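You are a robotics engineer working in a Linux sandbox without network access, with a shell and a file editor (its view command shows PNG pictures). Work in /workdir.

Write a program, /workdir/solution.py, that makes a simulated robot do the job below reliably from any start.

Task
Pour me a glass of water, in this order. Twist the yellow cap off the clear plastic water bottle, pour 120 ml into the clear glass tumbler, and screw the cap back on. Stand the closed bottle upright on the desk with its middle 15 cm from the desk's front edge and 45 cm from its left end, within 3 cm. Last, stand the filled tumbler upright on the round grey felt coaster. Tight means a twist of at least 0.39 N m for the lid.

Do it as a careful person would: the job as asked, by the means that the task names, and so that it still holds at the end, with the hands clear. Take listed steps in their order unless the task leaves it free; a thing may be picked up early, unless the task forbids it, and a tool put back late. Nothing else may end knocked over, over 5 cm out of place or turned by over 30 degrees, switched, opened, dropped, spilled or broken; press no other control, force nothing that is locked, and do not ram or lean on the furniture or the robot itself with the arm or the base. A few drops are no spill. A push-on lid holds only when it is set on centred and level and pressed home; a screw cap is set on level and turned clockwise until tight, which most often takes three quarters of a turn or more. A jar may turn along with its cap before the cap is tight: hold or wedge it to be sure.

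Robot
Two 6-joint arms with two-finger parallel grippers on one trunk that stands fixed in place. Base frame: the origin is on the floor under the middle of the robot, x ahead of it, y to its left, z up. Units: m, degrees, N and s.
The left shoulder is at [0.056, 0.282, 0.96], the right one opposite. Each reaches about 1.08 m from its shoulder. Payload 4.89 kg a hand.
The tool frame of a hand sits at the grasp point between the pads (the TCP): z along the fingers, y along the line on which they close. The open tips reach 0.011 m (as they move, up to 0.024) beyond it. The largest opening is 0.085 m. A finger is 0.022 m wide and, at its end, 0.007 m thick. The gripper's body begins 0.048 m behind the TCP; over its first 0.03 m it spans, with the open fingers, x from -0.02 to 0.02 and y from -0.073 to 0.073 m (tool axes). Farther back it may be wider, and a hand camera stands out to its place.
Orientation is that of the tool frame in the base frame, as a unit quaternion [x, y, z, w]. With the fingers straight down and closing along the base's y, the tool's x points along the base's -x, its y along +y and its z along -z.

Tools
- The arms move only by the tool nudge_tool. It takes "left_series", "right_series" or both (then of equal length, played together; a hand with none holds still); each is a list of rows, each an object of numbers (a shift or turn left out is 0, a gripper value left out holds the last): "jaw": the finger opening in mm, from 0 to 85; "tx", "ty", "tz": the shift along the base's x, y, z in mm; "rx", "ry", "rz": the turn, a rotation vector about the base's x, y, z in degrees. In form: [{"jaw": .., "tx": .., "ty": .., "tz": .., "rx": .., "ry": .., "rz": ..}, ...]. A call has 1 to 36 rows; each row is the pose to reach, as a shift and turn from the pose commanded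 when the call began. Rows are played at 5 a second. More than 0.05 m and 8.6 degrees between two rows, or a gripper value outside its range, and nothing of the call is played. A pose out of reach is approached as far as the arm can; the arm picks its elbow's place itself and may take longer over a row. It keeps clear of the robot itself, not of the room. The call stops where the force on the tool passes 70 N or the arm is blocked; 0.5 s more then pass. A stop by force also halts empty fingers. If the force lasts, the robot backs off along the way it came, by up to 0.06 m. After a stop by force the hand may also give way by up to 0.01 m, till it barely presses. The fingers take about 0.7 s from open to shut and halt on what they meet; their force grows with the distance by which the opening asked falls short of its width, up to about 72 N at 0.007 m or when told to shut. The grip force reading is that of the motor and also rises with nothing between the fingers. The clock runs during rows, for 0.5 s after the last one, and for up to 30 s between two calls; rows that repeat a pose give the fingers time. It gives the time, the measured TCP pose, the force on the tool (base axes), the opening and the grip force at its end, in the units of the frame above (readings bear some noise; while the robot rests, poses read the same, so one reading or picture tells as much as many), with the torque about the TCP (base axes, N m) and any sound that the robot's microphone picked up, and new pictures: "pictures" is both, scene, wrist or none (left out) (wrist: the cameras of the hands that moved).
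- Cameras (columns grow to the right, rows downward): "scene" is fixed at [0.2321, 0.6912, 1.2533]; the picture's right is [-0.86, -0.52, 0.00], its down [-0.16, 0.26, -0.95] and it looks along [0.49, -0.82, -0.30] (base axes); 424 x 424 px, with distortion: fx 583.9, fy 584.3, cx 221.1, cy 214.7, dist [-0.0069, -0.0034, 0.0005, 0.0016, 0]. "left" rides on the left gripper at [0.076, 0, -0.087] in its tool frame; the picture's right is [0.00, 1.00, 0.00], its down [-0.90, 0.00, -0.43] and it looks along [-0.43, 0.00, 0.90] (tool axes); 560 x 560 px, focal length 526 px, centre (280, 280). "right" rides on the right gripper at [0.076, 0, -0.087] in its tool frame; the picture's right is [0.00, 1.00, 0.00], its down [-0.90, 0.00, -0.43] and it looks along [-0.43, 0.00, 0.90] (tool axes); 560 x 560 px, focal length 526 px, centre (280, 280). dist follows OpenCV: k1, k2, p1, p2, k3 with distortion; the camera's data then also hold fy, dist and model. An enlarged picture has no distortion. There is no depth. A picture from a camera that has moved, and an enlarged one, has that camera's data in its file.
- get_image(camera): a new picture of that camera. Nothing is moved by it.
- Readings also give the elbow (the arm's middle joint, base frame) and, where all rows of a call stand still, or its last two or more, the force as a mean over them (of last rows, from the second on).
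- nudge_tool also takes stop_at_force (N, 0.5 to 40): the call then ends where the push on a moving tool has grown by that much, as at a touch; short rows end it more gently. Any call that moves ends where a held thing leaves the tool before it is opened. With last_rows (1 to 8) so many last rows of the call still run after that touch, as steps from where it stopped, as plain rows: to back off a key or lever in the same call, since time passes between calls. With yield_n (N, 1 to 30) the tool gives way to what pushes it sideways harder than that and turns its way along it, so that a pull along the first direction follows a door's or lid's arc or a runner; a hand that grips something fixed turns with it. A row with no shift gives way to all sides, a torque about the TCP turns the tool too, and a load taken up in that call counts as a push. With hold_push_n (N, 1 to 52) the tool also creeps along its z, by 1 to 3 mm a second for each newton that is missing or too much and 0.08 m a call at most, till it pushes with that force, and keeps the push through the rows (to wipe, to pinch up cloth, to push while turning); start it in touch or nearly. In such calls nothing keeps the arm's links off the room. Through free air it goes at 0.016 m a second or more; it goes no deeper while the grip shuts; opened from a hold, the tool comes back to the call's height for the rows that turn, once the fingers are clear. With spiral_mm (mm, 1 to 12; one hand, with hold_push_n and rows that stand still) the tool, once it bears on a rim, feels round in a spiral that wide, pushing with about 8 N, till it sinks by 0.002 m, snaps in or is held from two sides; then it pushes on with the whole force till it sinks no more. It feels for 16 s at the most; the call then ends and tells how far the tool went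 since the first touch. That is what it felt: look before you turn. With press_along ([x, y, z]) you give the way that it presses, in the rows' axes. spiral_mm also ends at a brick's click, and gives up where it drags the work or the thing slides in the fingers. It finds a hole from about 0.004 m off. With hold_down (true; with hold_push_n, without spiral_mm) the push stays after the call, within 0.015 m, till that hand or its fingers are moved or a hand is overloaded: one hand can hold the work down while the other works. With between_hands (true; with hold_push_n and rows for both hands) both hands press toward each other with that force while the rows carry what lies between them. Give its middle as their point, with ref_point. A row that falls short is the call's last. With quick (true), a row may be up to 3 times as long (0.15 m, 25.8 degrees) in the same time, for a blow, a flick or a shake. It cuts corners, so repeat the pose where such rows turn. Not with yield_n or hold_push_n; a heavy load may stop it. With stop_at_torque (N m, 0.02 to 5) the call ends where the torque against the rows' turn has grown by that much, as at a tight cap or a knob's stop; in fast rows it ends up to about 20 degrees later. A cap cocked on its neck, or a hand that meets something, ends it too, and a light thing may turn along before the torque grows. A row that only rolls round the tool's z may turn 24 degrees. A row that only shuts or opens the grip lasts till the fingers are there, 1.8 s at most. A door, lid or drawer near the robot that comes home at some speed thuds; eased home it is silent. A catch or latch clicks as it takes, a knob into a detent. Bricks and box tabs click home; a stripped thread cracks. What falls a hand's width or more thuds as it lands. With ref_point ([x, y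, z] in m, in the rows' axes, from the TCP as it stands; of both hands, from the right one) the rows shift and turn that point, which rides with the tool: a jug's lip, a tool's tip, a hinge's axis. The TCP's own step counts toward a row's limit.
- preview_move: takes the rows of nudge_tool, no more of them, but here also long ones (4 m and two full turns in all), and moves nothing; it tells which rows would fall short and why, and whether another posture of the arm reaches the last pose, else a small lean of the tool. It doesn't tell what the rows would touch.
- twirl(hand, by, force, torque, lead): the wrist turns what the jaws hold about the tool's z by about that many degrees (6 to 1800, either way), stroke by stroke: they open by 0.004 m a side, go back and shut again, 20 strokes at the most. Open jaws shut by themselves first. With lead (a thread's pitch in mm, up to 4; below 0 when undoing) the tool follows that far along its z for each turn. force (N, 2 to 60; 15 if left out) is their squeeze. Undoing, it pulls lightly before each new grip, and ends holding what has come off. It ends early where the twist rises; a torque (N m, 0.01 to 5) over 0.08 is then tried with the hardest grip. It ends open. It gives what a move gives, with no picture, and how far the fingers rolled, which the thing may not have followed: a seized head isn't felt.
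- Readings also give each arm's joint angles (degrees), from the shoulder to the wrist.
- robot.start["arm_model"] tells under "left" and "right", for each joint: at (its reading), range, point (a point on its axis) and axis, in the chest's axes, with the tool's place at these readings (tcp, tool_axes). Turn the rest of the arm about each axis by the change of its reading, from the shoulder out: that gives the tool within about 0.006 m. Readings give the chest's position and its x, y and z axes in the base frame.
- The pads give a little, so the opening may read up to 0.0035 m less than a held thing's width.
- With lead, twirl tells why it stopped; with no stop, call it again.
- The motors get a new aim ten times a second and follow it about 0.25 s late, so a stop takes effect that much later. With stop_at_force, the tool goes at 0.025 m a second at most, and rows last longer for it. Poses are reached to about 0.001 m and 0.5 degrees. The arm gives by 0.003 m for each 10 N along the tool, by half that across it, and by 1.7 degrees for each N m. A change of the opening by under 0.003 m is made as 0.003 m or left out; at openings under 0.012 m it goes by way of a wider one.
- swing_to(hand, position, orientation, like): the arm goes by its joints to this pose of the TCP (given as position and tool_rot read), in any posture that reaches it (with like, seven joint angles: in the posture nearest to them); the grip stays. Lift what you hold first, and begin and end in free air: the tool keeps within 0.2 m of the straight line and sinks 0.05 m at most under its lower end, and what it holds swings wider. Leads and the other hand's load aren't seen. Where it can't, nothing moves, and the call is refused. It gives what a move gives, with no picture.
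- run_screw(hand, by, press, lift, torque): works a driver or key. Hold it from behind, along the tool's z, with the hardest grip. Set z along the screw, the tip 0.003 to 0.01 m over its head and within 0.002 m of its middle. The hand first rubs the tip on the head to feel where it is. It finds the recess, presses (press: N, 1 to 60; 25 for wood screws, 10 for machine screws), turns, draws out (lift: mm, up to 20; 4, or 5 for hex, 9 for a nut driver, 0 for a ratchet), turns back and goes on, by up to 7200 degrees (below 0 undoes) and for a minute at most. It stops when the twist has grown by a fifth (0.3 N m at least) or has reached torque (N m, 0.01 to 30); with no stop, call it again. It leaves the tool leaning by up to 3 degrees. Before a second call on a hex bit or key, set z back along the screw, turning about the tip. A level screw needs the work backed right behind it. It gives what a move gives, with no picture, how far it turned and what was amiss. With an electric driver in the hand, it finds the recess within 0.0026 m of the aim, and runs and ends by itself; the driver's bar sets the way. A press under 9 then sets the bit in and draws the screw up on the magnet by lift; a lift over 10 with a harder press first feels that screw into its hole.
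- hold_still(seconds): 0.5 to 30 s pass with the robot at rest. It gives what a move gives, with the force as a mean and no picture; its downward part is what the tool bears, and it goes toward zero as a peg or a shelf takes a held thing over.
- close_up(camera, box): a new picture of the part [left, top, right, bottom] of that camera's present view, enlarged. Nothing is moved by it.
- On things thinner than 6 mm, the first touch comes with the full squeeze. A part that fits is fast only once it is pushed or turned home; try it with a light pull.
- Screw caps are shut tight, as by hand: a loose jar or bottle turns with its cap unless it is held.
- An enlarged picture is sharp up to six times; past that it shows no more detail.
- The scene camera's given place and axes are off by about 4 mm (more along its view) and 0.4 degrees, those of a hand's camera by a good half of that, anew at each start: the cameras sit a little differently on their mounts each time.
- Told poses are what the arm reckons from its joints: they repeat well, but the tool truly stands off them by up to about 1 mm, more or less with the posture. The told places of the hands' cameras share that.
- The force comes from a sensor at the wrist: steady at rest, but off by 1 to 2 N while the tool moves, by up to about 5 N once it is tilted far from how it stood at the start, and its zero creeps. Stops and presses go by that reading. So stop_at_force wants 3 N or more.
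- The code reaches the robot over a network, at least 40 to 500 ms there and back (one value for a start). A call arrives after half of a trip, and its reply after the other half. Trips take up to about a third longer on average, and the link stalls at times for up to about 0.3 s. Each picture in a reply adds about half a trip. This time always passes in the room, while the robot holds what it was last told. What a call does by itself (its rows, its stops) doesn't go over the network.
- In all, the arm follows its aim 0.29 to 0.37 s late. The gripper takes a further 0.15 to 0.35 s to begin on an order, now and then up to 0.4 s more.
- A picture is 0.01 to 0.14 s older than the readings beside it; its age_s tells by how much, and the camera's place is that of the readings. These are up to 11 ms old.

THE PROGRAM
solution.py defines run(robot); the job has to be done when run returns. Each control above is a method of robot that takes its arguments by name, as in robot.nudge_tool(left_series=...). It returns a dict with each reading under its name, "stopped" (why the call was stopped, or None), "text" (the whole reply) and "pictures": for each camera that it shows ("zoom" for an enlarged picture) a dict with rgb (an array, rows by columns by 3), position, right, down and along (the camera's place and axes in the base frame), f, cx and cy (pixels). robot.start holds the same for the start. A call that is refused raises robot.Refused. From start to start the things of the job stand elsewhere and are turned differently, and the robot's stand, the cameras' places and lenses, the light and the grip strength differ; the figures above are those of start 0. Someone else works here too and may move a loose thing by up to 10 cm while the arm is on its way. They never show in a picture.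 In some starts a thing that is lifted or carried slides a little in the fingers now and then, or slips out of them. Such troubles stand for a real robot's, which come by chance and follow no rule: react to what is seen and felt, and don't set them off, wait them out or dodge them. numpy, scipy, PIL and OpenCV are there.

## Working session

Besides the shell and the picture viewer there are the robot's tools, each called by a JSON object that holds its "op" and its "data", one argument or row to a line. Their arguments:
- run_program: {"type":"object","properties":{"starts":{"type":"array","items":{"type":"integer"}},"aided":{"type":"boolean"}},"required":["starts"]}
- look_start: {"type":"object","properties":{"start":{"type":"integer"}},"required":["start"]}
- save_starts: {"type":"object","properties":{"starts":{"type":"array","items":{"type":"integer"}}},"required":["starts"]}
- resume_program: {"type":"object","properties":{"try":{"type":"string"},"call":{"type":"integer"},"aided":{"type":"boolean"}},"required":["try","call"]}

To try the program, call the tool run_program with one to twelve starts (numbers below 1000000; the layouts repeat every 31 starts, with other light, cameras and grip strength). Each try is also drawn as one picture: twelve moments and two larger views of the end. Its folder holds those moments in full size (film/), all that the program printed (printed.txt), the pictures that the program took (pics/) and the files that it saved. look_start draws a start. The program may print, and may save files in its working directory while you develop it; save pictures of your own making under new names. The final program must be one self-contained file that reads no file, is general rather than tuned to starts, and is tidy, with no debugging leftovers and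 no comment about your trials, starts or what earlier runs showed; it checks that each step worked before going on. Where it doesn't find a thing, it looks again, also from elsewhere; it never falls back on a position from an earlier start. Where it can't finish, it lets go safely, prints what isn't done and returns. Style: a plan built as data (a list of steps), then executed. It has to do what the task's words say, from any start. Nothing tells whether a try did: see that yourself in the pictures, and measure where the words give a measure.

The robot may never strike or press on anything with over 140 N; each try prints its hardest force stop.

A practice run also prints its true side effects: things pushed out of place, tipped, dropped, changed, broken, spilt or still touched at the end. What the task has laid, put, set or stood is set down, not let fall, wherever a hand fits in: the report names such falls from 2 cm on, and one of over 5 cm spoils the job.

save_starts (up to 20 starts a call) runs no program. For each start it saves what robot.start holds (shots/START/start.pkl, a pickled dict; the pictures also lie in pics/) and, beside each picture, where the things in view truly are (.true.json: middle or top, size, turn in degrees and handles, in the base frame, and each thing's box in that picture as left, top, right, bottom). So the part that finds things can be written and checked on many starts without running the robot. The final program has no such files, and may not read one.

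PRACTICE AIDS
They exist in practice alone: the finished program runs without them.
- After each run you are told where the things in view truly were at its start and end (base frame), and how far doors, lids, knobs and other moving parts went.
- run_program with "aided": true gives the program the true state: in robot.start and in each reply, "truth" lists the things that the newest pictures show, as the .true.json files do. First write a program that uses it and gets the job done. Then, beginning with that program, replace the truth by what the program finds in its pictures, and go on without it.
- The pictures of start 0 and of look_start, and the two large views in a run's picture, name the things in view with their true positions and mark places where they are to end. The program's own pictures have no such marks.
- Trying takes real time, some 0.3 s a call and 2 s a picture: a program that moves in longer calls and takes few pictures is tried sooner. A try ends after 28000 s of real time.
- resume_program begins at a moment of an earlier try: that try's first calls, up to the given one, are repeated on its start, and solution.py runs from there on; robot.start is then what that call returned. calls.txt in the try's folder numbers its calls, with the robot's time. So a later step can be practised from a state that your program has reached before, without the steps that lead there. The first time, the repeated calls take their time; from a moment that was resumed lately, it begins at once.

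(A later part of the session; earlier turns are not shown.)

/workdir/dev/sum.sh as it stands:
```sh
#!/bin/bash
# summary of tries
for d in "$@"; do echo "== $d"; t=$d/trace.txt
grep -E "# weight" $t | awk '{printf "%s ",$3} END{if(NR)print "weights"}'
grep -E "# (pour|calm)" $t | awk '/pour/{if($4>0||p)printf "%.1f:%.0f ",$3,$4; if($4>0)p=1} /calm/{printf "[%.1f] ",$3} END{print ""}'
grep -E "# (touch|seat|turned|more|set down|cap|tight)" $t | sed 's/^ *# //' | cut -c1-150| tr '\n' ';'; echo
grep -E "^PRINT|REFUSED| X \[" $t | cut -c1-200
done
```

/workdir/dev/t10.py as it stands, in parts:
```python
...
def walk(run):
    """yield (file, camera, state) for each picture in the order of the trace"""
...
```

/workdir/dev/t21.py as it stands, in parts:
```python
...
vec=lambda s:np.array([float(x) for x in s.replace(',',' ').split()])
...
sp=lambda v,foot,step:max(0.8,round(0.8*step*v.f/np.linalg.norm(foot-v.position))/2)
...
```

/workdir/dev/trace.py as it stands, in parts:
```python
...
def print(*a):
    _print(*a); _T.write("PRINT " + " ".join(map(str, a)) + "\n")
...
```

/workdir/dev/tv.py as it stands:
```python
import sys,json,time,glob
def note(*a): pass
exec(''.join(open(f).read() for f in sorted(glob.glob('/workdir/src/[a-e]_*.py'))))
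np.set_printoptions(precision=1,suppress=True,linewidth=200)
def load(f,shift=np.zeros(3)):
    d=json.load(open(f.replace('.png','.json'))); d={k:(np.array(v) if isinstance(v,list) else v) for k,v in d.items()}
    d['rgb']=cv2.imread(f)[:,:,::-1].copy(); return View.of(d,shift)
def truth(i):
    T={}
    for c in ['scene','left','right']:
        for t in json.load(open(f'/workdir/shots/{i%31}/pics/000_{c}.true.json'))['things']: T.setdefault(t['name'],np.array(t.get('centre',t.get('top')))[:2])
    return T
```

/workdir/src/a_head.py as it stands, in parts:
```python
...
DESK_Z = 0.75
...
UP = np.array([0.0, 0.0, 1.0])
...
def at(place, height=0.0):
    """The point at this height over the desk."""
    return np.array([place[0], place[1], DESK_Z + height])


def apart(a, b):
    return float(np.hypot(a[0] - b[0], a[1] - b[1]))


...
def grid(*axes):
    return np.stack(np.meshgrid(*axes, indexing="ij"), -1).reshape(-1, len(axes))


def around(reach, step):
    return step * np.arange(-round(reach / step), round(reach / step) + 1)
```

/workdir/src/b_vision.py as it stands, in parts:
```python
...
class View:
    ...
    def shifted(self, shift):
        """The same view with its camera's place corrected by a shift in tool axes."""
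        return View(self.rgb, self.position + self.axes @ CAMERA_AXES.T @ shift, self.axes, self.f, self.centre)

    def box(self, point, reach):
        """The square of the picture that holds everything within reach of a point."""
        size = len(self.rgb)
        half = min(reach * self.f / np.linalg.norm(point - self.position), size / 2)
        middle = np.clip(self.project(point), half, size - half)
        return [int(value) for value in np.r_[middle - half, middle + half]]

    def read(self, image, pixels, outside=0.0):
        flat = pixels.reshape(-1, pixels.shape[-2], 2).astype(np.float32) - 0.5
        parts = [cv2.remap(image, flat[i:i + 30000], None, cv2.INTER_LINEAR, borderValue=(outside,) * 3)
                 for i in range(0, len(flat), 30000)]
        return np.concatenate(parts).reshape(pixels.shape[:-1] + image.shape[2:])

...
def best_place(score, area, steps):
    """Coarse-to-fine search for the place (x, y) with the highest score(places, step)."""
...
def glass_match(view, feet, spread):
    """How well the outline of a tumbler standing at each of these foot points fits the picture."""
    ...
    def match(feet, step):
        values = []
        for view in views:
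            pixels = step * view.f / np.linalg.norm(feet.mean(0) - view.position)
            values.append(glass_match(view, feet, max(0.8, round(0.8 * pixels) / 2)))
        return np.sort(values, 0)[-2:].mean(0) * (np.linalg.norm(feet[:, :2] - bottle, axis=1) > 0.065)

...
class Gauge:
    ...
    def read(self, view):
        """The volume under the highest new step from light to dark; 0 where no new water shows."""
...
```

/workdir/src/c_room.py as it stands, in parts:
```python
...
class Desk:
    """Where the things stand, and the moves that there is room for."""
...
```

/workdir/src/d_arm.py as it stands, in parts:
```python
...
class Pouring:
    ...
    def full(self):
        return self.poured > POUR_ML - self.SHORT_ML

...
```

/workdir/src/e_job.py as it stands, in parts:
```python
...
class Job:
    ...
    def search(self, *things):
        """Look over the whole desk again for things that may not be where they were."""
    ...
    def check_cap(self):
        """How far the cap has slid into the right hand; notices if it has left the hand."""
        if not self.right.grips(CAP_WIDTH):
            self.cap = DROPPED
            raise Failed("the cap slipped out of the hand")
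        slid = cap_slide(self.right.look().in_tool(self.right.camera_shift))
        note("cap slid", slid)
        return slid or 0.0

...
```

{"op": "run_program", "data": {
  "starts": [112,113,114,115,116,117,118,119,120,121,122,131],
  "aided": true
}}

```text
start 112: the program ran to its end; ended at 402 s after 229 calls; force stops 0; side effects: none; picture: runs/018_start112/film.png
truly, at the start (base frame, m): water bottle middle [0.92, 0.067, 0.856], turned 23.0 degrees; tumbler middle [0.947, -0.065, 0.796], turned -92.0 degrees; grey felt coaster middle [0.729, -0.405, 0.752], turned 54.0 degrees; lid middle [0.92, 0.067, 0.96], turned 23.0 degrees
truly, at the end (base frame, m): water bottle middle [0.827, 0.002, 0.856], turned 17.0 degrees; tumbler middle [0.73, -0.405, 0.801], turned -112.0 degrees; desk front strip top [0.81, -0.65, 0.75], turned -90.0 degrees; grey felt coaster middle [0.729, -0.405, 0.752], turned 54.0 degrees
truly, parts that move: remote sleep button slides from 0 (shut) to 2 (open) mm: -0 at the start, -0 to -0 on the way, -0 at the end; remote timer button slides from 0 (shut) to 2 (open) mm: -0 at the start, -0 to -0 on the way, -0 at the end; remote battery cover slides from 0 (shut) to 50 (open) mm: 0 at the start, 0 to 0 on the way, 0 at the end; remote fan button slides from 0 (shut) to 2 (open) mm: -0 at the start, -0 to -0 on the way, -0 at the end; remote swing button slides from 0 (shut) to 2 (open) mm: -0 at the start, -0 to -0 on the way, -0 at the end; remote plus button slides from 0 (shut) to 2 (open) mm: -0 at the start, -0 to -0 on the way, -0 at the end; remote minus button slides from 0 (shut) to 2 (open) mm: -0 at the start, -0 to -0 on the way, -0 at the end; remote power button slides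 from 0 (shut) to 2 (open) mm: -0 at the start, -0 to -0 on the way, -0 at the end
The tumbler holds 119 ml.
Done.

start 113: the program ran to its end; ended at 328 s after 235 calls; force stops 0; side effects: none; picture: runs/018_start113/film.png
truly, at the start (base frame, m): water bottle middle [0.798, 0.168, 0.856], turned 90.0 degrees; tumbler middle [0.856, -0.093, 0.796], turned 13.0 degrees; grey felt coaster middle [0.896, -0.218, 0.752], turned 93.0 degrees; lid middle [0.798, 0.168, 0.96], turned 90.0 degrees
truly, at the end (base frame, m): water bottle middle [0.83, 0.003, 0.856], turned 77.0 degrees; tumbler middle [0.898, -0.217, 0.801], turned 3.0 degrees; desk front strip top [0.81, -0.65, 0.75], turned -90.0 degrees; grey felt coaster middle [0.896, -0.218, 0.752], turned 92.0 degrees
truly, parts that move: remote battery cover slides from 0 (shut) to 50 (open) mm: 0 at the start, 0 to 0 on the way, 0 at the end; remote timer button slides from 0 (shut) to 2 (open) mm: -0 at the start, -0 to -0 on the way, -0 at the end; remote swing button slides from 0 (shut) to 2 (open) mm: -0 at the start, -0 to -0 on the way, -0 at the end; remote minus button slides from 0 (shut) to 2 (open) mm: -0 at the start, -0 to -0 on the way, -0 at the end; remote sleep button slides from 0 (shut) to 2 (open) mm: -0 at the start, -0 to -0 on the way, -0 at the end; remote fan button slides from 0 (shut) to 2 (open) mm: -0 at the start, -0 to -0 on the way, -0 at the end; remote plus button slides from 0 (shut) to 2 (open) mm: -0 at the start, -0 to -0 on the way, -0 at the end; control key slides from 0 (shut) to 4 (open) mm: -0 at the start, -0 to -0 on the way, -0 at the end
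The tumbler holds 124 ml.
Done.

start 114: the program ran to its end; ended at 375 s after 245 calls; force stops 0; side effects: none; picture: runs/018_start114/film.png
truly, at the start (base frame, m): water bottle middle [0.805, 0.132, 0.856], turned 55.0 degrees; tumbler middle [0.945, -0.163, 0.796], turned -110.0 degrees; desk front strip top [0.81, -0.6, 0.75], turned -90.0 degrees; grey felt coaster middle [0.786, -0.195, 0.752], turned -132.0 degrees; lid middle [0.805, 0.132, 0.96], turned 55.0 degrees
truly, at the end (base frame, m): water bottle middle [0.829, 0.05, 0.856], turned 50.0 degrees; tumbler middle [0.786, -0.195, 0.801], turned -109.0 degrees; grey felt coaster middle [0.786, -0.195, 0.752], turned -132.0 degrees
truly, parts that move: remote timer button slides from 0 (shut) to 2 (open) mm: -0 at the start, -0 to -0 on the way, -0 at the end; remote sleep button slides from 0 (shut) to 2 (open) mm: -0 at the start, -0 to -0 on the way, -0 at the end; remote swing button slides from 0 (shut) to 2 (open) mm: -0 at the start, -0 to -0 on the way, -0 at the end; control key slides from 0 (shut) to 4 (open) mm: -0 at the start, -0 to -0 on the way, -0 at the end; remote fan button slides from 0 (shut) to 2 (open) mm: -0 at the start, -0 to -0 on the way, -0 at the end; menu key slides from 0 (shut) to 4 (open) mm: -0 at the start, -0 to -0 on the way, -0 at the end; remote minus button slides from 0 (shut) to 2 (open) mm: -0 at the start, -0 to -0 on the way, -0 at the end; remote battery cover slides from 0 (shut) to 50 (open) mm: 0 at the start, 0 to 0 on the way, 0 at the end
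The tumbler stands elsewhere; planning anew.
The tumbler holds 120 ml.
Done.

start 115: the program ran to its end; ended at 296 s after 234 calls; force stops 0; side effects: none; picture: runs/018_start115/film.png
truly, at the start (base frame, m): water bottle middle [0.673, 0.186, 0.856], turned 171.0 degrees; tumbler middle [0.88, -0.093, 0.796], turned -56.0 degrees; grey felt coaster middle [0.71, -0.081, 0.752], turned 165.0 degrees; lid middle [0.673, 0.186, 0.96], turned 171.0 degrees
truly, at the end (base frame, m): water bottle middle [0.78, 0.05, 0.856], turned 165.0 degrees; tumbler middle [0.712, -0.08, 0.801], turned -55.0 degrees; desk front strip top [0.76, -0.6, 0.75], turned -90.0 degrees; grey felt coaster middle [0.71, -0.081, 0.752], turned 165.0 degrees; lid middle [0.78, 0.05, 0.96], turned -119.0 degrees
truly, parts that move: remote timer button slides from 0 (shut) to 2 (open) mm: -0 at the start, -0 to -0 on the way, -0 at the end; remote sleep button slides from 0 (shut) to 2 (open) mm: -0 at the start, -0 to -0 on the way, -0 at the end; remote swing button slides from 0 (shut) to 2 (open) mm: -0 at the start, -0 to -0 on the way, -0 at the end; remote fan button slides from 0 (shut) to 2 (open) mm: -0 at the start, -0 to -0 on the way, -0 at the end; remote battery cover slides from 0 (shut) to 50 (open) mm: 0 at the start, 0 to 0 on the way, 0 at the end; remote minus button slides from 0 (shut) to 2 (open) mm: -0 at the start, -0 to -0 on the way, -0 at the end; remote plus button slides from 0 (shut) to 2 (open) mm: -0 at the start, -0 to -0 on the way, -0 at the end; remote mode button slides from 0 (shut) to 2 (open) mm: -0 at the start, -0 to -0 on the way, -0 at the end
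The tumbler stands elsewhere; planning anew.
The tumbler holds 120 ml.
Done.

start 116: the program ran to its end; ended at 331 s after 218 calls; force stops 0; side effects: none; picture: runs/018_start116/film.png
truly, at the start (base frame, m): water bottle middle [0.835, 0.352, 0.856], turned 170.0 degrees; tumbler middle [0.869, 0.037, 0.796], turned -179.0 degrees; grey felt coaster middle [0.85, -0.149, 0.752], turned 58.0 degrees; lid middle [0.835, 0.352, 0.96], turned 170.0 degrees
truly, at the end (base frame, m): water bottle middle [0.781, 0.102, 0.856], turned 147.0 degrees; tumbler middle [0.846, -0.151, 0.801], turned 173.0 degrees; grey felt coaster middle [0.85, -0.15, 0.752], turned 58.0 degrees; lid middle [0.781, 0.102, 0.96], turned -141.0 degrees
truly, parts that move: remote timer button slides from 0 (shut) to 2 (open) mm: -0 at the start, -0 to -0 on the way, -0 at the end; remote sleep button slides from 0 (shut) to 2 (open) mm: -0 at the start, -0 to -0 on the way, -0 at the end; remote battery cover slides from 0 (shut) to 50 (open) mm: 0 at the start, 0 to 0 on the way, 0 at the end; phone side button slides from 0 (shut) to 1 (open) mm: -0 at the start, -0 to -0 on the way, -0 at the end; remote swing button slides from 0 (shut) to 2 (open) mm: -0 at the start, -0 to -0 on the way, -0 at the end; remote fan button slides from 0 (shut) to 2 (open) mm: -0 at the start, -0 to -0 on the way, -0 at the end; remote minus button slides from 0 (shut) to 2 (open) mm: -0 at the start, -0 to -0 on the way, -0 at the end; remote plus button slides from 0 (shut) to 2 (open) mm: -0 at the start, -0 to -0 on the way, -0 at the end
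The tumbler holds 120 ml.
The tumbler has slid in the fingers; gripping it anew.
Done.

start 117: the program ran to its end; ended at 431 s after 242 calls; force stops 0; side effects: none; picture: runs/018_start117/film.png
truly, at the start (base frame, m): water bottle middle [0.725, 0.148, 0.856], turned 49.0 degrees; tumbler middle [0.946, 0.218, 0.796], turned -77.0 degrees; grey felt coaster middle [0.735, -0.217, 0.752], turned 50.0 degrees; lid middle [0.725, 0.148, 0.96], turned 49.0 degrees
truly, at the end (base frame, m): water bottle middle [0.83, 0.1, 0.856], turned 51.0 degrees; tumbler middle [0.734, -0.216, 0.801], turned -93.0 degrees; grey felt coaster middle [0.735, -0.217, 0.752], turned 50.0 degrees; lid middle [0.83, 0.1, 0.96], turned 123.0 degrees
truly, parts that move: remote battery cover slides from 0 (shut) to 50 (open) mm: 0 at the start, 0 to 0 on the way, 0 at the end; remote sleep button slides from 0 (shut) to 2 (open) mm: -0 at the start, -0 to -0 on the way, -0 at the end; remote timer button slides from 0 (shut) to 2 (open) mm: -0 at the start, -0 to -0 on the way, -0 at the end; remote fan button slides from 0 (shut) to 2 (open) mm: -0 at the start, -0 to -0 on the way, -0 at the end; remote swing button slides from 0 (shut) to 2 (open) mm: -0 at the start, -0 to -0 on the way, -0 at the end; remote plus button slides from 0 (shut) to 2 (open) mm: -0 at the start, -0 to -0 on the way, -0 at the end; remote minus button slides from 0 (shut) to 2 (open) mm: -0 at the start, -0 to -0 on the way, -0 at the end; remote mode button slides from 0 (shut) to 2 (open) mm: -0 at the start, -0 to -0 on the way, -0 at the end
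The tumbler holds 116 ml.
Done.

start 118: the program ran to its end; ended at 404 s after 236 calls; force stops 0; side effects: none; picture: runs/018_start118/film.png
truly, at the start (base frame, m): water bottle middle [0.839, 0.124, 0.856], turned -88.0 degrees; tumbler middle [0.864, -0.005, 0.796], turned -19.0 degrees; grey felt coaster middle [0.75, -0.259, 0.752], turned -106.0 degrees; lid middle [0.839, 0.124, 0.96], turned -88.0 degrees
truly, at the end (base frame, m): water bottle middle [0.832, 0.101, 0.856], turned -90.0 degrees; tumbler middle [0.748, -0.26, 0.801], turned -34.0 degrees; grey felt coaster middle [0.75, -0.259, 0.752], turned -106.0 degrees; lid middle [0.832, 0.101, 0.96], turned -14.0 degrees
truly, parts that move: remote battery cover slides from 0 (shut) to 50 (open) mm: 0 at the start, 0 to 0 on the way, 0 at the end; remote timer button slides from 0 (shut) to 2 (open) mm: -0 at the start, -0 to -0 on the way, -0 at the end; remote sleep button slides from 0 (shut) to 2 (open) mm: -0 at the start, -0 to -0 on the way, -0 at the end; remote swing button slides from 0 (shut) to 2 (open) mm: -0 at the start, -0 to -0 on the way, -0 at the end; remote fan button slides from 0 (shut) to 2 (open) mm: -0 at the start, -0 to -0 on the way, -0 at the end; remote minus button slides from 0 (shut) to 2 (open) mm: -0 at the start, -0 to -0 on the way, -0 at the end; remote plus button slides from 0 (shut) to 2 (open) mm: -0 at the start, -0 to -0 on the way, -0 at the end; remote mode button slides from 0 (shut) to 2 (open) mm: -0 at the start, -0 to -0 on the way, -0 at the end
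The tumbler holds 124 ml.
Done.

start 119: the program ran to its end; ended at 305 s after 218 calls; force stops 0; side effects: none; picture: runs/018_start119/film.png
truly, at the start (base frame, m): water bottle middle [0.924, 0.234, 0.856], turned -156.0 degrees; tumbler middle [0.874, 0.018, 0.796], turned 90.0 degrees; desk front strip top [0.76, -0.6, 0.75], turned -90.0 degrees; grey felt coaster middle [0.756, -0.183, 0.752], turned 3.0 degrees; lid middle [0.924, 0.234, 0.96], turned -156.0 degrees
truly, at the end (base frame, m): water bottle middle [0.782, 0.049, 0.856], turned -166.0 degrees; tumbler middle [0.757, -0.183, 0.801], turned 79.0 degrees; desk front strip top [0.76, -0.6, 0.75], turned -90.0 degrees; grey felt coaster middle [0.756, -0.183, 0.752], turned 3.0 degrees; lid middle [0.782, 0.049, 0.96], turned -92.0 degrees
truly, parts that move: control key slides from 0 (shut) to 4 (open) mm: -0 at the start, -0 to -0 on the way, -0 at the end; shift key slides from 0 (shut) to 4 (open) mm: -0 at the start, -0 to -0 on the way, -0 at the end; menu key slides from 0 (shut) to 4 (open) mm: -0 at the start, -0 to -0 on the way, -0 at the end; caps lock key slides from 0 (shut) to 4 (open) mm: -0 at the start, -0 to -0 on the way, -0 at the end; alt key slides from 0 (shut) to 4 (open) mm: -0 at the start, -0 to -0 on the way, -0 at the end; tab key slides from 0 (shut) to 4 (open) mm: -0 at the start, -0 to -0 on the way, -0 at the end; remote timer button slides from 0 (shut) to 2 (open) mm: -0 at the start, -0 to -0 on the way, -0 at the end; remote battery cover slides from 0 (shut) to 50 (open) mm: 0 at the start, 0 to 0 on the way, 0 at the end
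The tumbler holds 124 ml.
Done.

start 120: the program ran to its end; ended at 333 s after 214 calls; force stops 0; side effects: none; picture: runs/018_start120/film.png
truly, at the start (base frame, m): water bottle middle [0.915, 0.338, 0.856], turned 27.0 degrees; tumbler middle [0.965, -0.178, 0.796], turned 91.0 degrees; desk front strip top [0.86, -0.6, 0.75], turned -90.0 degrees; grey felt coaster middle [0.807, -0.3, 0.752], turned 144.0 degrees
truly, at the end (base frame, m): water bottle middle [0.876, 0.052, 0.856], turned 9.0 degrees; tumbler middle [0.806, -0.302, 0.801], turned 85.0 degrees; desk front strip top [0.86, -0.6, 0.75], turned -90.0 degrees; grey felt coaster middle [0.807, -0.3, 0.752], turned 144.0 degrees
truly, parts that move: remote timer button slides from 0 (shut) to 2 (open) mm: -0 at the start, -0 to -0 on the way, -0 at the end; remote battery cover slides from 0 (shut) to 50 (open) mm: 0 at the start, 0 to 0 on the way, 0 at the end; remote sleep button slides from 0 (shut) to 2 (open) mm: -0 at the start, -0 to -0 on the way, -0 at the end; control key slides from 0 (shut) to 4 (open) mm: -0 at the start, -0 to -0 on the way, -0 at the end; remote swing button slides from 0 (shut) to 2 (open) mm: -0 at the start, -0 to -0 on the way, -0 at the end; remote fan button slides from 0 (shut) to 2 (open) mm: -0 at the start, -0 to -0 on the way, -0 at the end; menu key slides from 0 (shut) to 4 (open) mm: -0 at the start, -0 to -0 on the way, -0 at the end; remote minus button slides from 0 (shut) to 2 (open) mm: -0 at the start, -0 to -0 on the way, -0 at the end
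The tumbler holds 117 ml.
Done.

start 121: the program ran to its end; ended at 331 s after 223 calls; force stops 0; side effects: none; picture: runs/018_start121/film.png
truly, at the start (base frame, m): water bottle middle [0.899, 0.253, 0.856], turned -87.0 degrees; tumbler middle [0.898, -0.097, 0.796], turned -101.0 degrees; grey felt coaster middle [0.805, -0.317, 0.752], turned 20.0 degrees
truly, at the end (base frame, m): water bottle middle [0.831, 0.001, 0.856], turned -104.0 degrees; tumbler middle [0.809, -0.317, 0.801], turned -139.0 degrees; desk front strip top [0.81, -0.65, 0.75], turned -90.0 degrees; grey felt coaster middle [0.805, -0.317, 0.752], turned 20.0 degrees
truly, parts that move: remote sleep button slides from 0 (shut) to 2 (open) mm: -0 at the start, -0 to -0 on the way, -0 at the end; remote timer button slides from 0 (shut) to 2 (open) mm: -0 at the start, -0 to -0 on the way, -0 at the end; remote fan button slides from 0 (shut) to 2 (open) mm: -0 at the start, -0 to -0 on the way, -0 at the end; remote swing button slides from 0 (shut) to 2 (open) mm: -0 at the start, -0 to -0 on the way, -0 at the end; remote battery cover slides from 0 (shut) to 50 (open) mm: 0 at the start, 0 to 0 on the way, 0 at the end; remote minus button slides from 0 (shut) to 2 (open) mm: -0 at the start, -0 to -0 on the way, -0 at the end; remote plus button slides from 0 (shut) to 2 (open) mm: -0 at the start, -0 to -0 on the way, -0 at the end; control key slides from 0 (shut) to 4 (open) mm: -0 at the start, -0 to -0 on the way, -0 at the end
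The tumbler holds 124 ml.
Done.

start 122: the program ran to its end; ended at 277 s after 229 calls; force stops 0; side effects: none; picture: runs/018_start122/film.png
truly, at the start (base frame, m): water bottle middle [0.861, 0.002, 0.856], turned -23.0 degrees; tumbler middle [0.884, -0.246, 0.796], turned 94.0 degrees; grey felt coaster middle [0.864, -0.111, 0.752], turned -6.0 degrees; lid middle [0.861, 0.002, 0.96], turned -23.0 degrees
truly, at the end (base frame, m): water bottle middle [0.831, 0.054, 0.856], turned -21.0 degrees; tumbler middle [0.867, -0.11, 0.801], turned 104.0 degrees; grey felt coaster middle [0.864, -0.111, 0.752], turned -6.0 degrees
truly, parts that move: remote sleep button slides from 0 (shut) to 2 (open) mm: -0 at the start, -0 to -0 on the way, -0 at the end; remote timer button slides from 0 (shut) to 2 (open) mm: -0 at the start, -0 to -0 on the way, -0 at the end; remote fan button slides from 0 (shut) to 2 (open) mm: -0 at the start, -0 to -0 on the way, -0 at the end; remote swing button slides from 0 (shut) to 2 (open) mm: -0 at the start, -0 to -0 on the way, -0 at the end; remote plus button slides from 0 (shut) to 2 (open) mm: -0 at the start, -0 to -0 on the way, -0 at the end; remote minus button slides from 0 (shut) to 2 (open) mm: -0 at the start, -0 to -0 on the way, -0 at the end; control key slides from 0 (shut) to 4 (open) mm: -0 at the start, -0 to -0 on the way, -0 at the end; menu key slides from 0 (shut) to 4 (open) mm: -0 at the start, -0 to -0 on the way, -0 at the end
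The tumbler holds 122 ml.
Done.

start 131: the program ran to its end; ended at 303 s after 219 calls; force stops 0; side effects: none; picture: runs/018_start131/film.png
truly, at the start (base frame, m): water bottle middle [0.79, 0.343, 0.856], turned 85.0 degrees; tumbler middle [0.941, -0.11, 0.796], turned -166.0 degrees; grey felt coaster middle [0.79, -0.126, 0.752], turned -179.0 degrees; lid middle [0.79, 0.343, 0.96], turned 85.0 degrees
truly, at the end (base frame, m): water bottle middle [0.828, 0.103, 0.856], turned 67.0 degrees; tumbler middle [0.789, -0.124, 0.801], turned -158.0 degrees; desk front strip top [0.81, -0.55, 0.75], turned -90.0 degrees; grey felt coaster middle [0.79, -0.126, 0.752], turned -179.0 degrees; lid middle [0.828, 0.103, 0.96], turned 145.0 degrees
truly, parts that move: remote timer button slides from 0 (shut) to 2 (open) mm: -0 at the start, -0 to -0 on the way, -0 at the end; remote sleep button slides from 0 (shut) to 2 (open) mm: -0 at the start, -0 to -0 on the way, -0 at the end; phone side button slides from 0 (shut) to 1 (open) mm: -0 at the start, -0 to -0 on the way, -0 at the end; control key slides from 0 (shut) to 4 (open) mm: -0 at the start, -0 to -0 on the way, -0 at the end; remote swing button slides from 0 (shut) to 2 (open) mm: -0 at the start, -0 to -0 on the way, -0 at the end; remote fan button slides from 0 (shut) to 2 (open) mm: -0 at the start, -0 to -0 on the way, -0 at the end; menu key slides from 0 (shut) to 4 (open) mm: -0 at the start, -0 to -0 on the way, -0 at the end; remote battery cover slides from 0 (shut) to 50 (open) mm: 0 at the start, 0 to 0 on the way, 0 at the end
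The tumbler holds 117 ml.
Done.
```

```bash
cd /workdir; for d in runs/018_start*; do echo -n "${d#runs/} "; dev/sum.sh $d | sed -n 2p | awk '{n=split($0,a," "); s=""; for(i=(n>12?n-11:1);i<=n;i++) s=s" "a[i]; print s}'; dev/sum.sh $d | sed -n 3p | sed 's/set down/sd/g; s/cap slid/cs/g; s/0\.0/./g'; grep -h " X \[" $d/trace.txt | cut -c1-50,150-; done; grep -h "# glass" runs/018*/trace.txt | awk '{print $NF}' | sort -g | head -4
```

```text
018_start112  79.7:95 80.1:99 80.1:107 80.1:109 80.1:110 80.4:114 80.4:117 80.4:118 80.7:109 81.1:108 81.4:124 [119.0]
sd .006;sd .004;cs .004;sd .002;cs .003;touch -.002;tight 275.7950 (.000 0.3500 0.5200 0.5900) 0.2216;sd .005;sd -.003;
018_start113  [110.9] 80.7:111 80.7:111 81.0:111 81.3:121 81.3:122 81.3:122 81.6:122 82.0:124 82.3:124 82.6:129 [123.6]
sd .011;sd .004;cs .010;sd .009;cs .009;touch .006;tight 276.8199 (.000 0.3400 0.4500 0.4000 0.5500) 0.2219;sd .010;sd .009;
018_start114  80.5:109 80.8:113 80.8:114 81.1:116 81.5:120 [113.9] 80.5:124 80.5:125 80.8:126 81.1:126 81.4:128 [119.6]
sd .008;sd .003;cs .004;sd .002;cs .003;touch .019;tight 288.6335 (.000 0.3600 0.5100 0.5500) 0.2223;sd .004;sd -.002;
018_start115  [110.8] 82.7:111 82.7:111 83.0:111 83.4:121 83.4:122 83.4:112 83.7:125 83.7:126 83.7:126 84.0:128 [120.0]
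sd .000;cs .003;sd .003;cs .001;touch .003;tight 276.8199 (.000 0.3500 0.3900 0.4800 0.6500) 0.2221;sd .005;sd -.002;
018_start116  85.1:64 85.8:73 85.8:79 86.4:88 86.4:97 86.4:101 86.4:103 86.7:108 86.7:109 87.0:116 87.0:122 [120.3]
sd .007;sd .005;cs -.001;sd .009;cs .076;touch -.001;tight 275.7950 (.000 0.3500 0.5200 0.5800) 0.2146;sd .009;sd .376;sd .282;
018_start117  83.0:110 83.3:111 83.6:113 83.9:120 [113.5] 82.9:114 82.9:114 83.2:113 83.6:124 83.6:126 83.6:126 [115.7]
sd .000;sd .008;sd -.006;cs -.005;sd -.002;cs -.006;touch .002;tight 275.8696 (.000 0.2900 0.3800 0.4700 0.5300 0.6200) 0.2225;sd .002;sd -.000;
018_start118  84.4:119 [109.5] 83.4:109 83.4:109 83.7:109 84.0:109 84.4:120 84.4:121 84.4:122 84.7:125 84.7:129 [123.5]
sd .013;sd .008;cs -.012;sd .009;cs -.013;touch -.007;tight 277.7702 (.000 0.3200 0.5100 0.5500) 0.2225;sd .012;sd .009;
018_start119  85.1:85 85.1:90 85.1:90 85.6:93 86.0:101 86.0:104 86.0:110 86.0:110 86.3:112 86.6:114 86.9:120 [123.5]
sd -.002;sd .004;cs .002;sd .010;cs .065;touch .002;tight 274.8075 (.000 0.2600 0.5000 0.5900) 0.2158;sd .011;sd .007;
018_start120  82.0:92 82.0:95 82.4:100 82.4:102 82.7:106 82.7:110 82.7:114 82.7:114 83.0:115 83.3:117 83.7:121 [116.6]
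sd .002;sd .000;cs -.002;sd .002;cs -.003;touch .003;tight 274.8075 (.000 0.3700 0.5200 0.5900) 0.2225;sd .002;sd .006;
018_start121  [111.7] 85.2:121 85.2:112 85.5:112 85.8:112 86.1:112 86.4:123 86.4:123 86.4:124 86.7:126 87.1:130 [124.3]
sd .000;cs -.002;sd .002;cs .027;touch .005;tight 276.8199 (.000 0.3200 0.4600 0.5400 0.6100) 0.2199;sd .007;sd .009;
018_start122  79.9:108 80.2:108 80.6:108 80.9:118 80.9:119 80.9:119 81.2:119 81.5:122 81.5:124 81.8:125 82.1:130 [122.5]
sd -.003;cs .007;sd .001;cs .006;touch .005;tight 275.8323 (.000 0.3300 0.4600 0.4900 0.5500) 0.2221;sd .000;sd .008;
018_start131  85.8:93 85.8:96 85.8:95 86.2:99 86.2:107 86.2:106 86.2:110 86.2:112 86.2:113 86.5:115 86.8:120 [116.7]
sd -.001;sd .000;cs .003;sd .000;cs .124;touch .006;tight 274.8075 (.000 0.3000 0.5100 0.5900) 0.2102;sd .003;sd .002;
0.2448
0.3142
0.3169
0.3277
```

View /workdir/runs/018_start117/film.png

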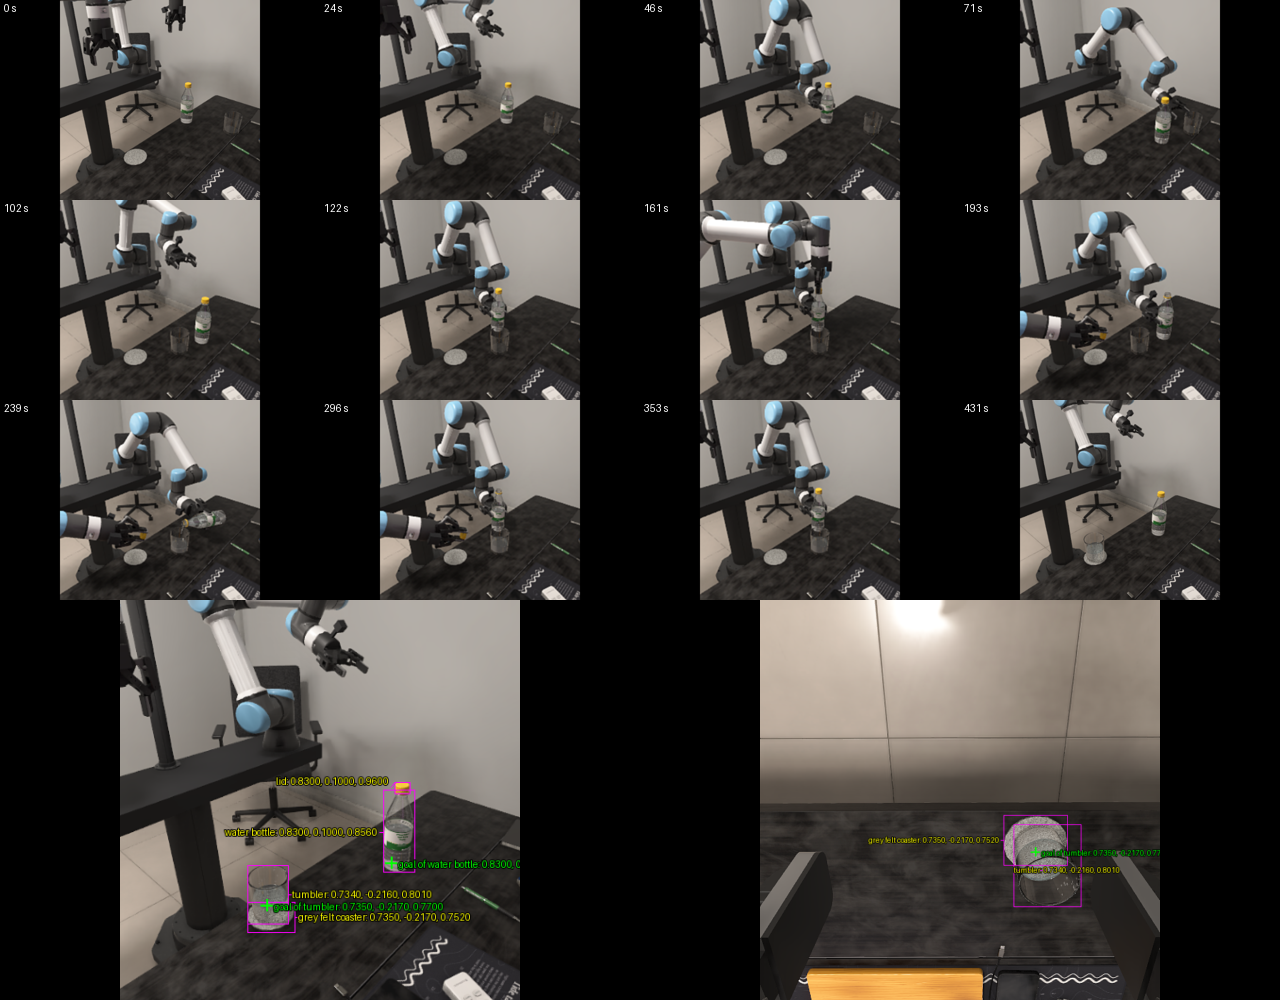

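```bash
cd /workdir; grep -n -B14 -A26 "tumbler has slid" runs/018_start116/trace.txt | cut -c1-200; grep -B3 -A3 "0.2448" runs/018*/trace.txt | cut -c1-200
```

```text
421-   # found tumbler (0.7920 -0.0595)
422-185 t=276.9 [1542] nudge  r n=4  p=[0.7253, -0.0921, 0.8195] j6=-9.5 w=0.0848 F=[-0.4, -1.4, 0.4] M=[0.04, -0.03, 0.16]
423-186 t=None [1544] get_i {'camera': 'right'}
424-   # glass (0.7905 -0.0590 0.7500) 0.4505
425-   # found tumbler (0.7905 -0.0590)
426-187 t=278.5 [1547] nudge  r n=2  p=[0.7233, -0.0928, 0.8205] j6=-9.2 w=0.0848 F=[0.0, -1.5, 0.1] M=[0.08, -0.02, 0.2]
427-188 t=282.6 [1556] nudge {'stop_at_force': 6.0} r n=16  p=[0.7901, -0.0585, 0.816] j6=-7.9 w=0.0848 F=[-0.1, -2.1, 0.0] M=[0.13, -0.05, 0.23]
428-189 t=284.4 [1560] nudge  r n=2 69.7 p=[0.7906, -0.0585, 0.8162] j6=-8.0 w=0.0769 F=[0.4, -1.9, 0.4] M=[0.1, 0.04, 0.2]
429-190 t=285.8 [1564] nudge  r n=3  p=[0.79, -0.0584, 0.8353] j6=-7.7 w=0.0769 F=[0.0, -1.4, -4.3] M=[0.08, -0.05, 0.18]
430-191 t=287.2 [1568] nudge  r n=3  p=[0.8004, -0.074, 0.8361] j6=-8.6 w=0.0769 F=[-0.8, -0.9, -3.9] M=[0.01, -0.11, 0.09]
431-   # load 3.9000
432-192 t=288.4 [1572] nudge  r n=2  p=[0.8005, -0.0741, 0.8519] j6=-8.1 w=0.0769 F=[-0.4, -1.7, -4.5] M=[0.13, -0.12, 0.19]
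433-193 t=290.5 [1589] nudge  r n=3  p=[0.8184, -0.1033, 0.8533] j6=-8.1 w=0.0779 F=[-0.7, -0.6, 3.1] M=[-0.03, -0.19, 0.13]
434-   # load -3.1000
435:PRINT The tumbler has slid in the fingers; gripping it anew.
436-194 t=291.7 [1602] nudge {'stop_at_force': 3.0} r n=17  p=[0.8182, -0.1034, 0.8535] j6=-8.1 w=0.0779 F=[0.0, -0.7, -1.0] M=[0.02, -0.1, 0.14] STOP stopped in row 2 (right hand): the force on the t
437-195 t=292.9 [1605] nudge {'stop_at_force': 3.0} r n=17  p=[0.8188, -0.1032, 0.8536] j6=-8.2 w=0.0779 F=[-0.1, -1.1, -2.0] M=[0.09, -0.25, 0.14] STOP stopped in row 3 (right hand): the force on the
438-   # set down 0.0376
439-196 t=294.5 [1609] nudge  r n=2 85.0 p=[0.8187, -0.1031, 0.8538] j6=-8.1 w=0.0851 F=[-0.7, -0.1, -0.4] M=[0.04, -0.12, 0.08]
440-197 t=296.1 [1613] nudge {'stop_at_force': 6.0} r n=10  p=[0.8184, -0.1028, 0.8466] j6=-8.1 w=0.0851 F=[0.1, -1.3, -0.3] M=[0.09, -0.02, 0.2] STOP stopped in row 4 (right hand): the force on the t
441-198 t=298.5 [1619] nudge  r n=2 69.7 p=[0.8182, -0.1035, 0.8477] j6=-8.1 w=0.0775 F=[-0.1, -1.1, 2.3] M=[0.06, -0.07, 0.19]
442-199 t=300.2 [1623] nudge  r n=4  p=[0.8184, -0.1037, 0.8818] j6=-8.0 w=0.0775 F=[-0.4, -1.6, -4.4] M=[0.12, -0.14, 0.17]
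443-200 t=301.6 [1627] nudge  r n=3  p=[0.8376, -0.1339, 0.8829] j6=-7.9 w=0.0775 F=[-0.5, -0.8, -4.2] M=[0.03, -0.12, 0.08]
444-   # load 3.9000
445-201 t=302.8 [1630] nudge  r n=2  p=[0.8473, -0.149, 0.8822] j6=-8.3 w=0.0775 F=[-0.7, -0.8, -4.1] M=[0.03, -0.1, 0.1]
446-   # load 3.8000
447-202 t=306.3 [1639] nudge {'stop_at_force': 3.0} r n=25  p=[0.8472, -0.1486, 0.8494] j6=-7.9 w=0.0775 F=[0.2, -1.3, -2.7] M=[0.09, -0.01, 0.16] STOP stopped in row 14 (right hand): the force on the
448-203 t=307.5 [1643] nudge {'stop_at_force': 3.0} r n=14  p=[0.8475, -0.1485, 0.8492] j6=-8.0 w=0.0775 F=[-0.6, -1.6, -1.9] M=[0.11, -0.04, 0.2] STOP stopped in row 3 (right hand): the force on the 
449-   # set down 0.0282
450-   # plan ()
451-204 t=308.9 [1646] nudge  r n=2 85.0 p=[0.8475, -0.1484, 0.8493] j6=-8.2 w=0.0851 F=[-0.8, -1.7, -0.4] M=[0.1, -0.16, 0.22]
452-205 t=311.2 [1650] nudge  r n=7  p=[0.752, -0.1813, 0.8994] j6=-9.9 w=0.0851 F=[-0.6, -0.7, 0.1] M=[0.03, -0.08, 0.08]
453-206 t=None [1652] get_i {'camera': 'right'}
454-      T tumbler [0.846, -0.151, 0.801] tilt 0 yaw 173.0 z [0.755, 0.847]
455-      T grey felt coaster [0.85, -0.15, 0.752] tilt 0 yaw 58.0 z [0.75, 0.755]
456-   # found coaster (0.8460 -0.1500)
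457-   # glass (0.8435 -0.1510 0.7555) 0.5080
458-   # found tumbler (0.8435 -0.1510)
459-207 t=313.8 [1657] nudge  r n=7  p=[0.7248, -0.1905, 1.0604] j6=-11.6 w=0.0851 F=[-0.8, -0.4, -0.2] M=[0.01, -0.12, 0.02]
460-208 t=316.2 [1661] nudge  r n=8  p=[0.5003, -0.3301, 1.1495] j6=-5.8 w=0.0851 F=[0.3, 0.1, 0.6] M=[-0.02, 0.05, 0.0]
461-209 t=318.5 [1665] nudge  l n=7  p=[0.5203, 0.1205, 1.1499] j6=16.1 w=0.0851 F=[-0.2, 0.9, 1.0] M=[-0.07, 0.14, -0.16]
runs/018_start112/trace.txt-218 t=None [2277] get_i {'camera': 'right'}
runs/018_start112/trace.txt-219 t=380.9 [2281] nudge  r n=6  p=[0.5001, -0.33, 1.1492] j6=-5.8 w=0.0851 F=[0.7, -0.4, -0.5] M=[0.08, 0.12, -0.02]
runs/018_start112/trace.txt-   # found bottle (0.8280 0.0024)
runs/018_start112/trace.txt:   # glass (0.7050 -0.3965 0.7550) 0.2448
runs/018_start112/trace.txt-   # found tumbler None
runs/018_start112/trace.txt-220 t=385.9 [2291] nudge  l n=9  p=[0.6197, 0.0501, 1.1005] j6=4.4 w=0.0851 F=[-1.9, 0.1, 3.2] M=[0.09, 0.25, 0.08]
runs/018_start112/trace.txt-221 t=None [2293] get_i {'camera': 'left'}
```

```bash
cd /workdir; grep -H "# glass" runs/018*/trace.txt | awk '$NF<0.37' | cut -c1-120; tail -8 runs/018_start112/trace.txt | cut -c1-150; ls runs/018_start112/pics/*.png | tail -8
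```

```text
runs/018_start112/trace.txt:   # glass (0.7050 -0.3965 0.7550) 0.2448
runs/018_start112/trace.txt:   # glass (0.7305 -0.4045 0.7550) 0.3142
runs/018_start115/trace.txt:   # glass (0.8390 -0.0965 0.7505) 0.3689
runs/018_start115/trace.txt:   # glass (0.7110 -0.0800 0.7550) 0.3691
runs/018_start115/trace.txt:   # glass (0.7110 -0.0795 0.7550) 0.3277
runs/018_start116/trace.txt:   # glass (0.8680 0.0380 0.7500) 0.3627
runs/018_start118/trace.txt:   # glass (0.8665 -0.0050 0.7500) 0.3169
runs/018_start120/trace.txt:   # glass (0.9595 -0.1790 0.7500) 0.3619
runs/018_start131/trace.txt:   # glass (0.9380 -0.1080 0.7500) 0.3618
226 t=None [2310] get_i {'camera': 'right'}
227 t=398.5 [2316] nudge  r n=8  p=[0.7208, -0.2506, 1.1207] j6=3.1 w=0.0851 F=[-0.3, 0.5, -0.4] M=[-0.05, -0.06, -0.04]
228 t=None [2318] get_i {'camera': 'right'}
229 t=401.6 [2323] nudge  r n=7  p=[0.4994, -0.3291, 1.1501] j6=-5.6 w=0.0851 F=[0.3, -0.3, -0.1] M=[0.05, 0.06, -0.03]
   # found bottle (0.8279 0.0022)
   # glass (0.7305 -0.4045 0.7550) 0.3142
   # found tumbler (0.7305 -0.4045)
PRINT Done.
runs/018_start112/pics/249_left.png
runs/018_start112/pics/251_left.png
runs/018_start112/pics/254_right.png
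runs/018_start112/pics/257_right.png
runs/018_start112/pics/260_left.png
runs/018_start112/pics/262_left.png
runs/018_start112/pics/265_right.png
runs/018_start112/pics/268_right.png
```

```bash
cd /workdir; for d in runs/01[4-8]_start*; do grep -m1 "# glass" $d/trace.txt | awk -v d=$d '{print $NF, d}'; done | sort -g | head -12;  for d in runs/01[7-8]_start*; do grep "# glass" $d/trace.txt | tail -1| awk -v d=$d '{print $NF, d}'; done | sort -g | head -8; ls runs | cut -c1-3 | uniq -c | tr '\n' ' '
```

```text
0.2886 runs/015_start25
0.2892 runs/015_start30
0.2916 runs/015_start15
0.3169 runs/016_start25
0.3169 runs/018_start118
0.3607 runs/017_start108
0.3618 runs/018_start131
0.3619 runs/018_start120
0.3627 runs/018_start116
0.3716 runs/017_start102
0.3728 runs/016_start41
0.3733 runs/018_start119
0.2951 runs/017_start105
0.3142 runs/018_start112
0.3266 runs/017_start106
0.3277 runs/018_start115
0.3776 runs/018_start122
0.3833 runs/017_start100
0.3842 runs/017_start103
0.4038 runs/017_start101
      1 003       1 004       1 005       1 006      12 007       4 008       1 009       4 010       4 011       4 012       4 013       4 014      12 015      12 016      12 017      12 018 
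```

```bash
cd /workdir/dev; cat > t25.py <<'E'
from t10 import *
run=sys.argv[1]; outs=[]
for k,(f,cam,st) in enumerate(walk(run)):
    if k>=4: break
    v=load(f).shifted(st['shift'][cam]); foot=st['tumbler']-[0,0,0.046]
    ft=foot+grid(*[around(0.003,0.001)]*3)
    print(f[-14:],round(glass_match(v,ft,0.8).max(),2),round(np.linalg.norm(v.position-foot),2))
    im=v.rgb.copy(); b=v.box(foot+0.045*UP,0.1); outs.append(cv2.resize(im[b[1]:b[3],b[0]:b[2]],(480,480),interpolation=cv2.INTER_CUBIC))
cv2.imwrite('/workdir/pics/m1.png',np.hstack(outs)[...,::-1])
E
python3 t25.py 018_start118
```

```text
s/008_left.png 0.39 0.65
s/010_left.png 0.0 0.74
/014_right.png 0.39 0.6
/017_right.png 0.0 0.69
```

View /workdir/pics/m1.png

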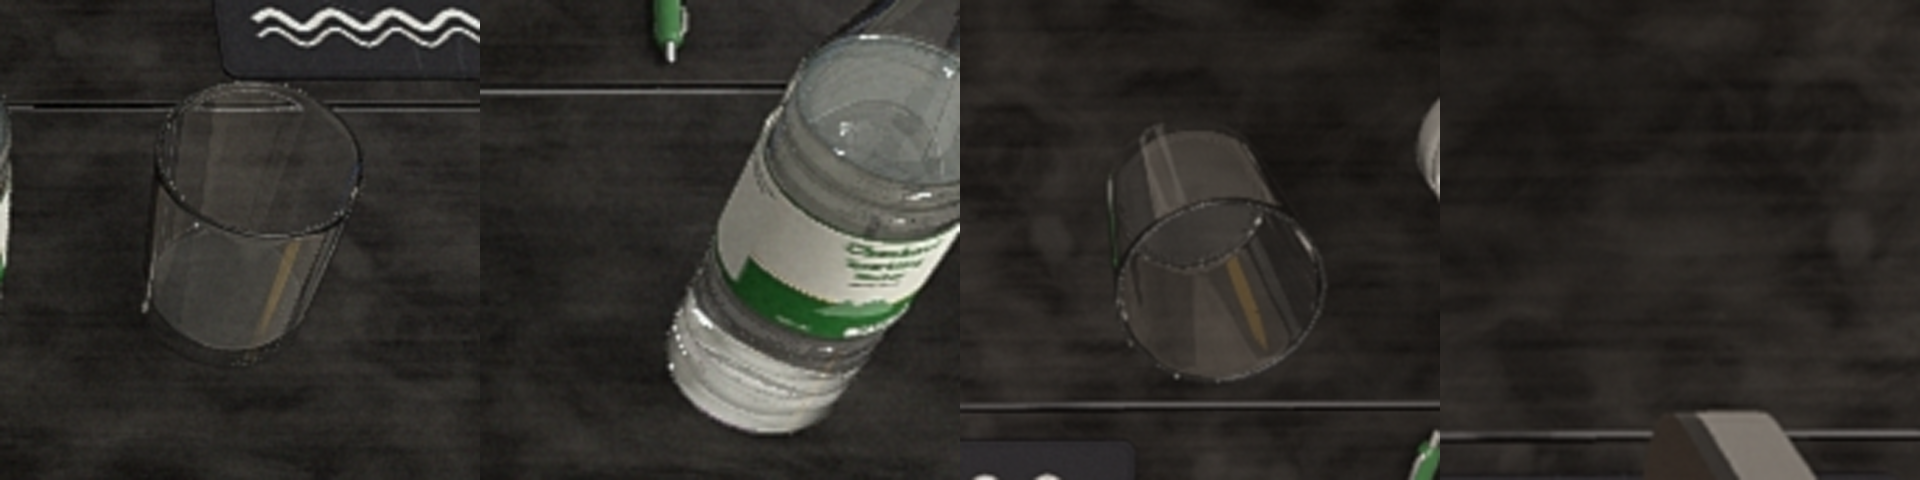

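```bash
cd /workdir/dev; cat > t26.py <<'E'
from t21 import *
def multi(run):
    fs=sorted(f for f in glob.glob(f'/workdir/runs/{run}/pics/*.png') if '/000_' not in f)
    L=open(f'/workdir/runs/{run}/trace.txt').read().split('\n'); st={'shift':{}}; k=0; recent=[]; out=[]
    for m in re.finditer(r'# shift (\w+) \((.*?)\)','\n'.join(L)): st['shift'][m[1]]=vec(m[2])
    desk=vec(re.search(r'# desk \((.*?)\)','\n'.join(L))[1])
    for i,l in enumerate(L):
        m=re.match(r' +T (.*?) \[(.*?)\] tilt (\S+)',l)
        if m: st[m[1]]=vec(m[2])
        if re.match(r'\d+ t=None',l):
            cam='left' if 'left' in l else 'right'
            recent.append((fs[k],st['shift'][cam])); k+=1
        if '# glass' in l and [('left' in f[0][-10:]) for f in recent[-4:]]==[True,True,False,False] and any('# found bottle' in x for x in L[i-2:i]):
            out.append((recent[-4:],st['tumbler'].copy(),st['water bottle'][:2].copy(),desk))
    return out[:1]+out[1:][-1:]
def one(a):
    fs,t,b,desk=a; views=[load(*f) for f in fs]; lift=round(t[2]-0.796,3); area=Desk(*desk).area; out=[]
    def each(feet,step): return np.array([glass_match(v,feet,sp(v,feet.mean(0),step)) for v in views])
    for neg in (0,1):
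        def score(places,step):
            s=np.sort(each(np.c_[places,np.full(len(places),DESK_Z+lift)],step),0)[-2:].mean(0)*(np.linalg.norm(places-b,axis=1)>0.065)
            return s*(np.linalg.norm(places-t[:2],axis=1)>0.07) if neg else s
        foot=at(best_place(score,area,(0.004,0.0015))[0],lift); own=[]
        for reach,rise,step in ((0.009,0.003,0.001),(0.0015,0.001,0.0005)):
            feet=foot+grid(around(reach,step),around(reach,step),around(rise,step)); E=each(feet,step)
            values=np.sort(E,0)[-2:].mean(0); i=np.argmax(values-30*np.abs(feet[:,2]-DESK_Z-lift)); foot=feet[i]
            own.append(np.sort(E.max(1))[-2:].mean())
        out+=[apart(foot,t)*1000,values[i],*own]
    return fs[-1][0][14:],lift,out
if __name__=='__main__':
    A=[a for r in sorted(glob.glob('/workdir/runs/01[4-8]_start*')) for a in multi(r.split('/')[-1])]
    with Pool(2) as P: R=P.map(one,A)
    np.set_printoptions(precision=2,suppress=True,linewidth=200)
    q=lambda x:np.percentile(x,[0,2,5,50,95,100])
    for l in (0,1):
        o=np.array([r[2] for r in R if (r[1]>0.002)==l]); print(l,len(o),'err',q(o[:,0]))
        for k in (1,2,3): print('  pos',q(o[:,k]),'neg',q(o[:,4+k]))
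    for r in R:
        if r[2][1]<0.33 or r[2][0]>8: print(r[:2],np.array(r[2]))
E
time python3 t26.py
```

```text
0 54 err [  0.5    0.71   0.9    2.5    6.64 530.25]
  pos [0.21 0.29 0.29 0.4  0.53 0.58] neg [0.18 0.19 0.19 0.23 0.29 0.31]
  pos [0.24 0.37 0.38 0.45 0.55 0.59] neg [0.2  0.2  0.21 0.28 0.35 0.37]
  pos [0.22 0.33 0.33 0.43 0.55 0.58] neg [0.19 0.19 0.2  0.25 0.31 0.35]
1 23 err [  0.5    0.5    0.5    1.8    4.98 761.5 ]
  pos [0.17 0.23 0.3  0.42 0.5  0.56] neg [0.17 0.17 0.17 0.18 0.21 0.22]
  pos [0.18 0.24 0.32 0.45 0.52 0.57] neg [0.18 0.18 0.18 0.21 0.25 0.26]
  pos [0.18 0.23 0.31 0.44 0.51 0.56] neg [0.17 0.17 0.18 0.19 0.23 0.24]
('014_start17/pics/263_right.png', np.float64(-0.008)) [530.25   0.21   0.24   0.22 530.25   0.21   0.24   0.22]
('015_start15/pics/016_right.png', np.float64(0.0)) [  7.16   0.29   0.42   0.33 384.7    0.23   0.28   0.24]
('015_start25/pics/016_right.png', np.float64(0.0)) [  3.04   0.29   0.37   0.33 416.78   0.22   0.24   0.23]
('015_start30/pics/017_right.png', np.float64(0.0)) [ 5.41  0.29  0.37  0.33 99.68  0.2   0.22  0.21]
('016_start25/pics/016_right.png', np.float64(0.0)) [  1.58   0.32   0.38   0.38 417.48   0.22   0.25   0.24]
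('017_start105/pics/239_right.png', np.float64(0.005)) [  0.5    0.3    0.31   0.31 400.44   0.17   0.25   0.19]
('017_start106/pics/247_right.png', np.float64(0.005)) [  0.5    0.33   0.34   0.33 676.59   0.17   0.18   0.17]
('018_start112/pics/268_right.png', np.float64(0.005)) [761.5    0.17   0.18   0.18 761.5    0.17   0.18   0.18]
('018_start115/pics/268_right.png', np.float64(0.005)) [  1.12   0.33   0.35   0.35 528.59   0.18   0.19   0.19]
('018_start118/pics/017_right.png', np.float64(0.0)) [  2.5    0.32   0.39   0.36 266.77   0.25   0.29   0.26]
real	2m49.938s
user	4m47.695s
sys	0m30.563s
```

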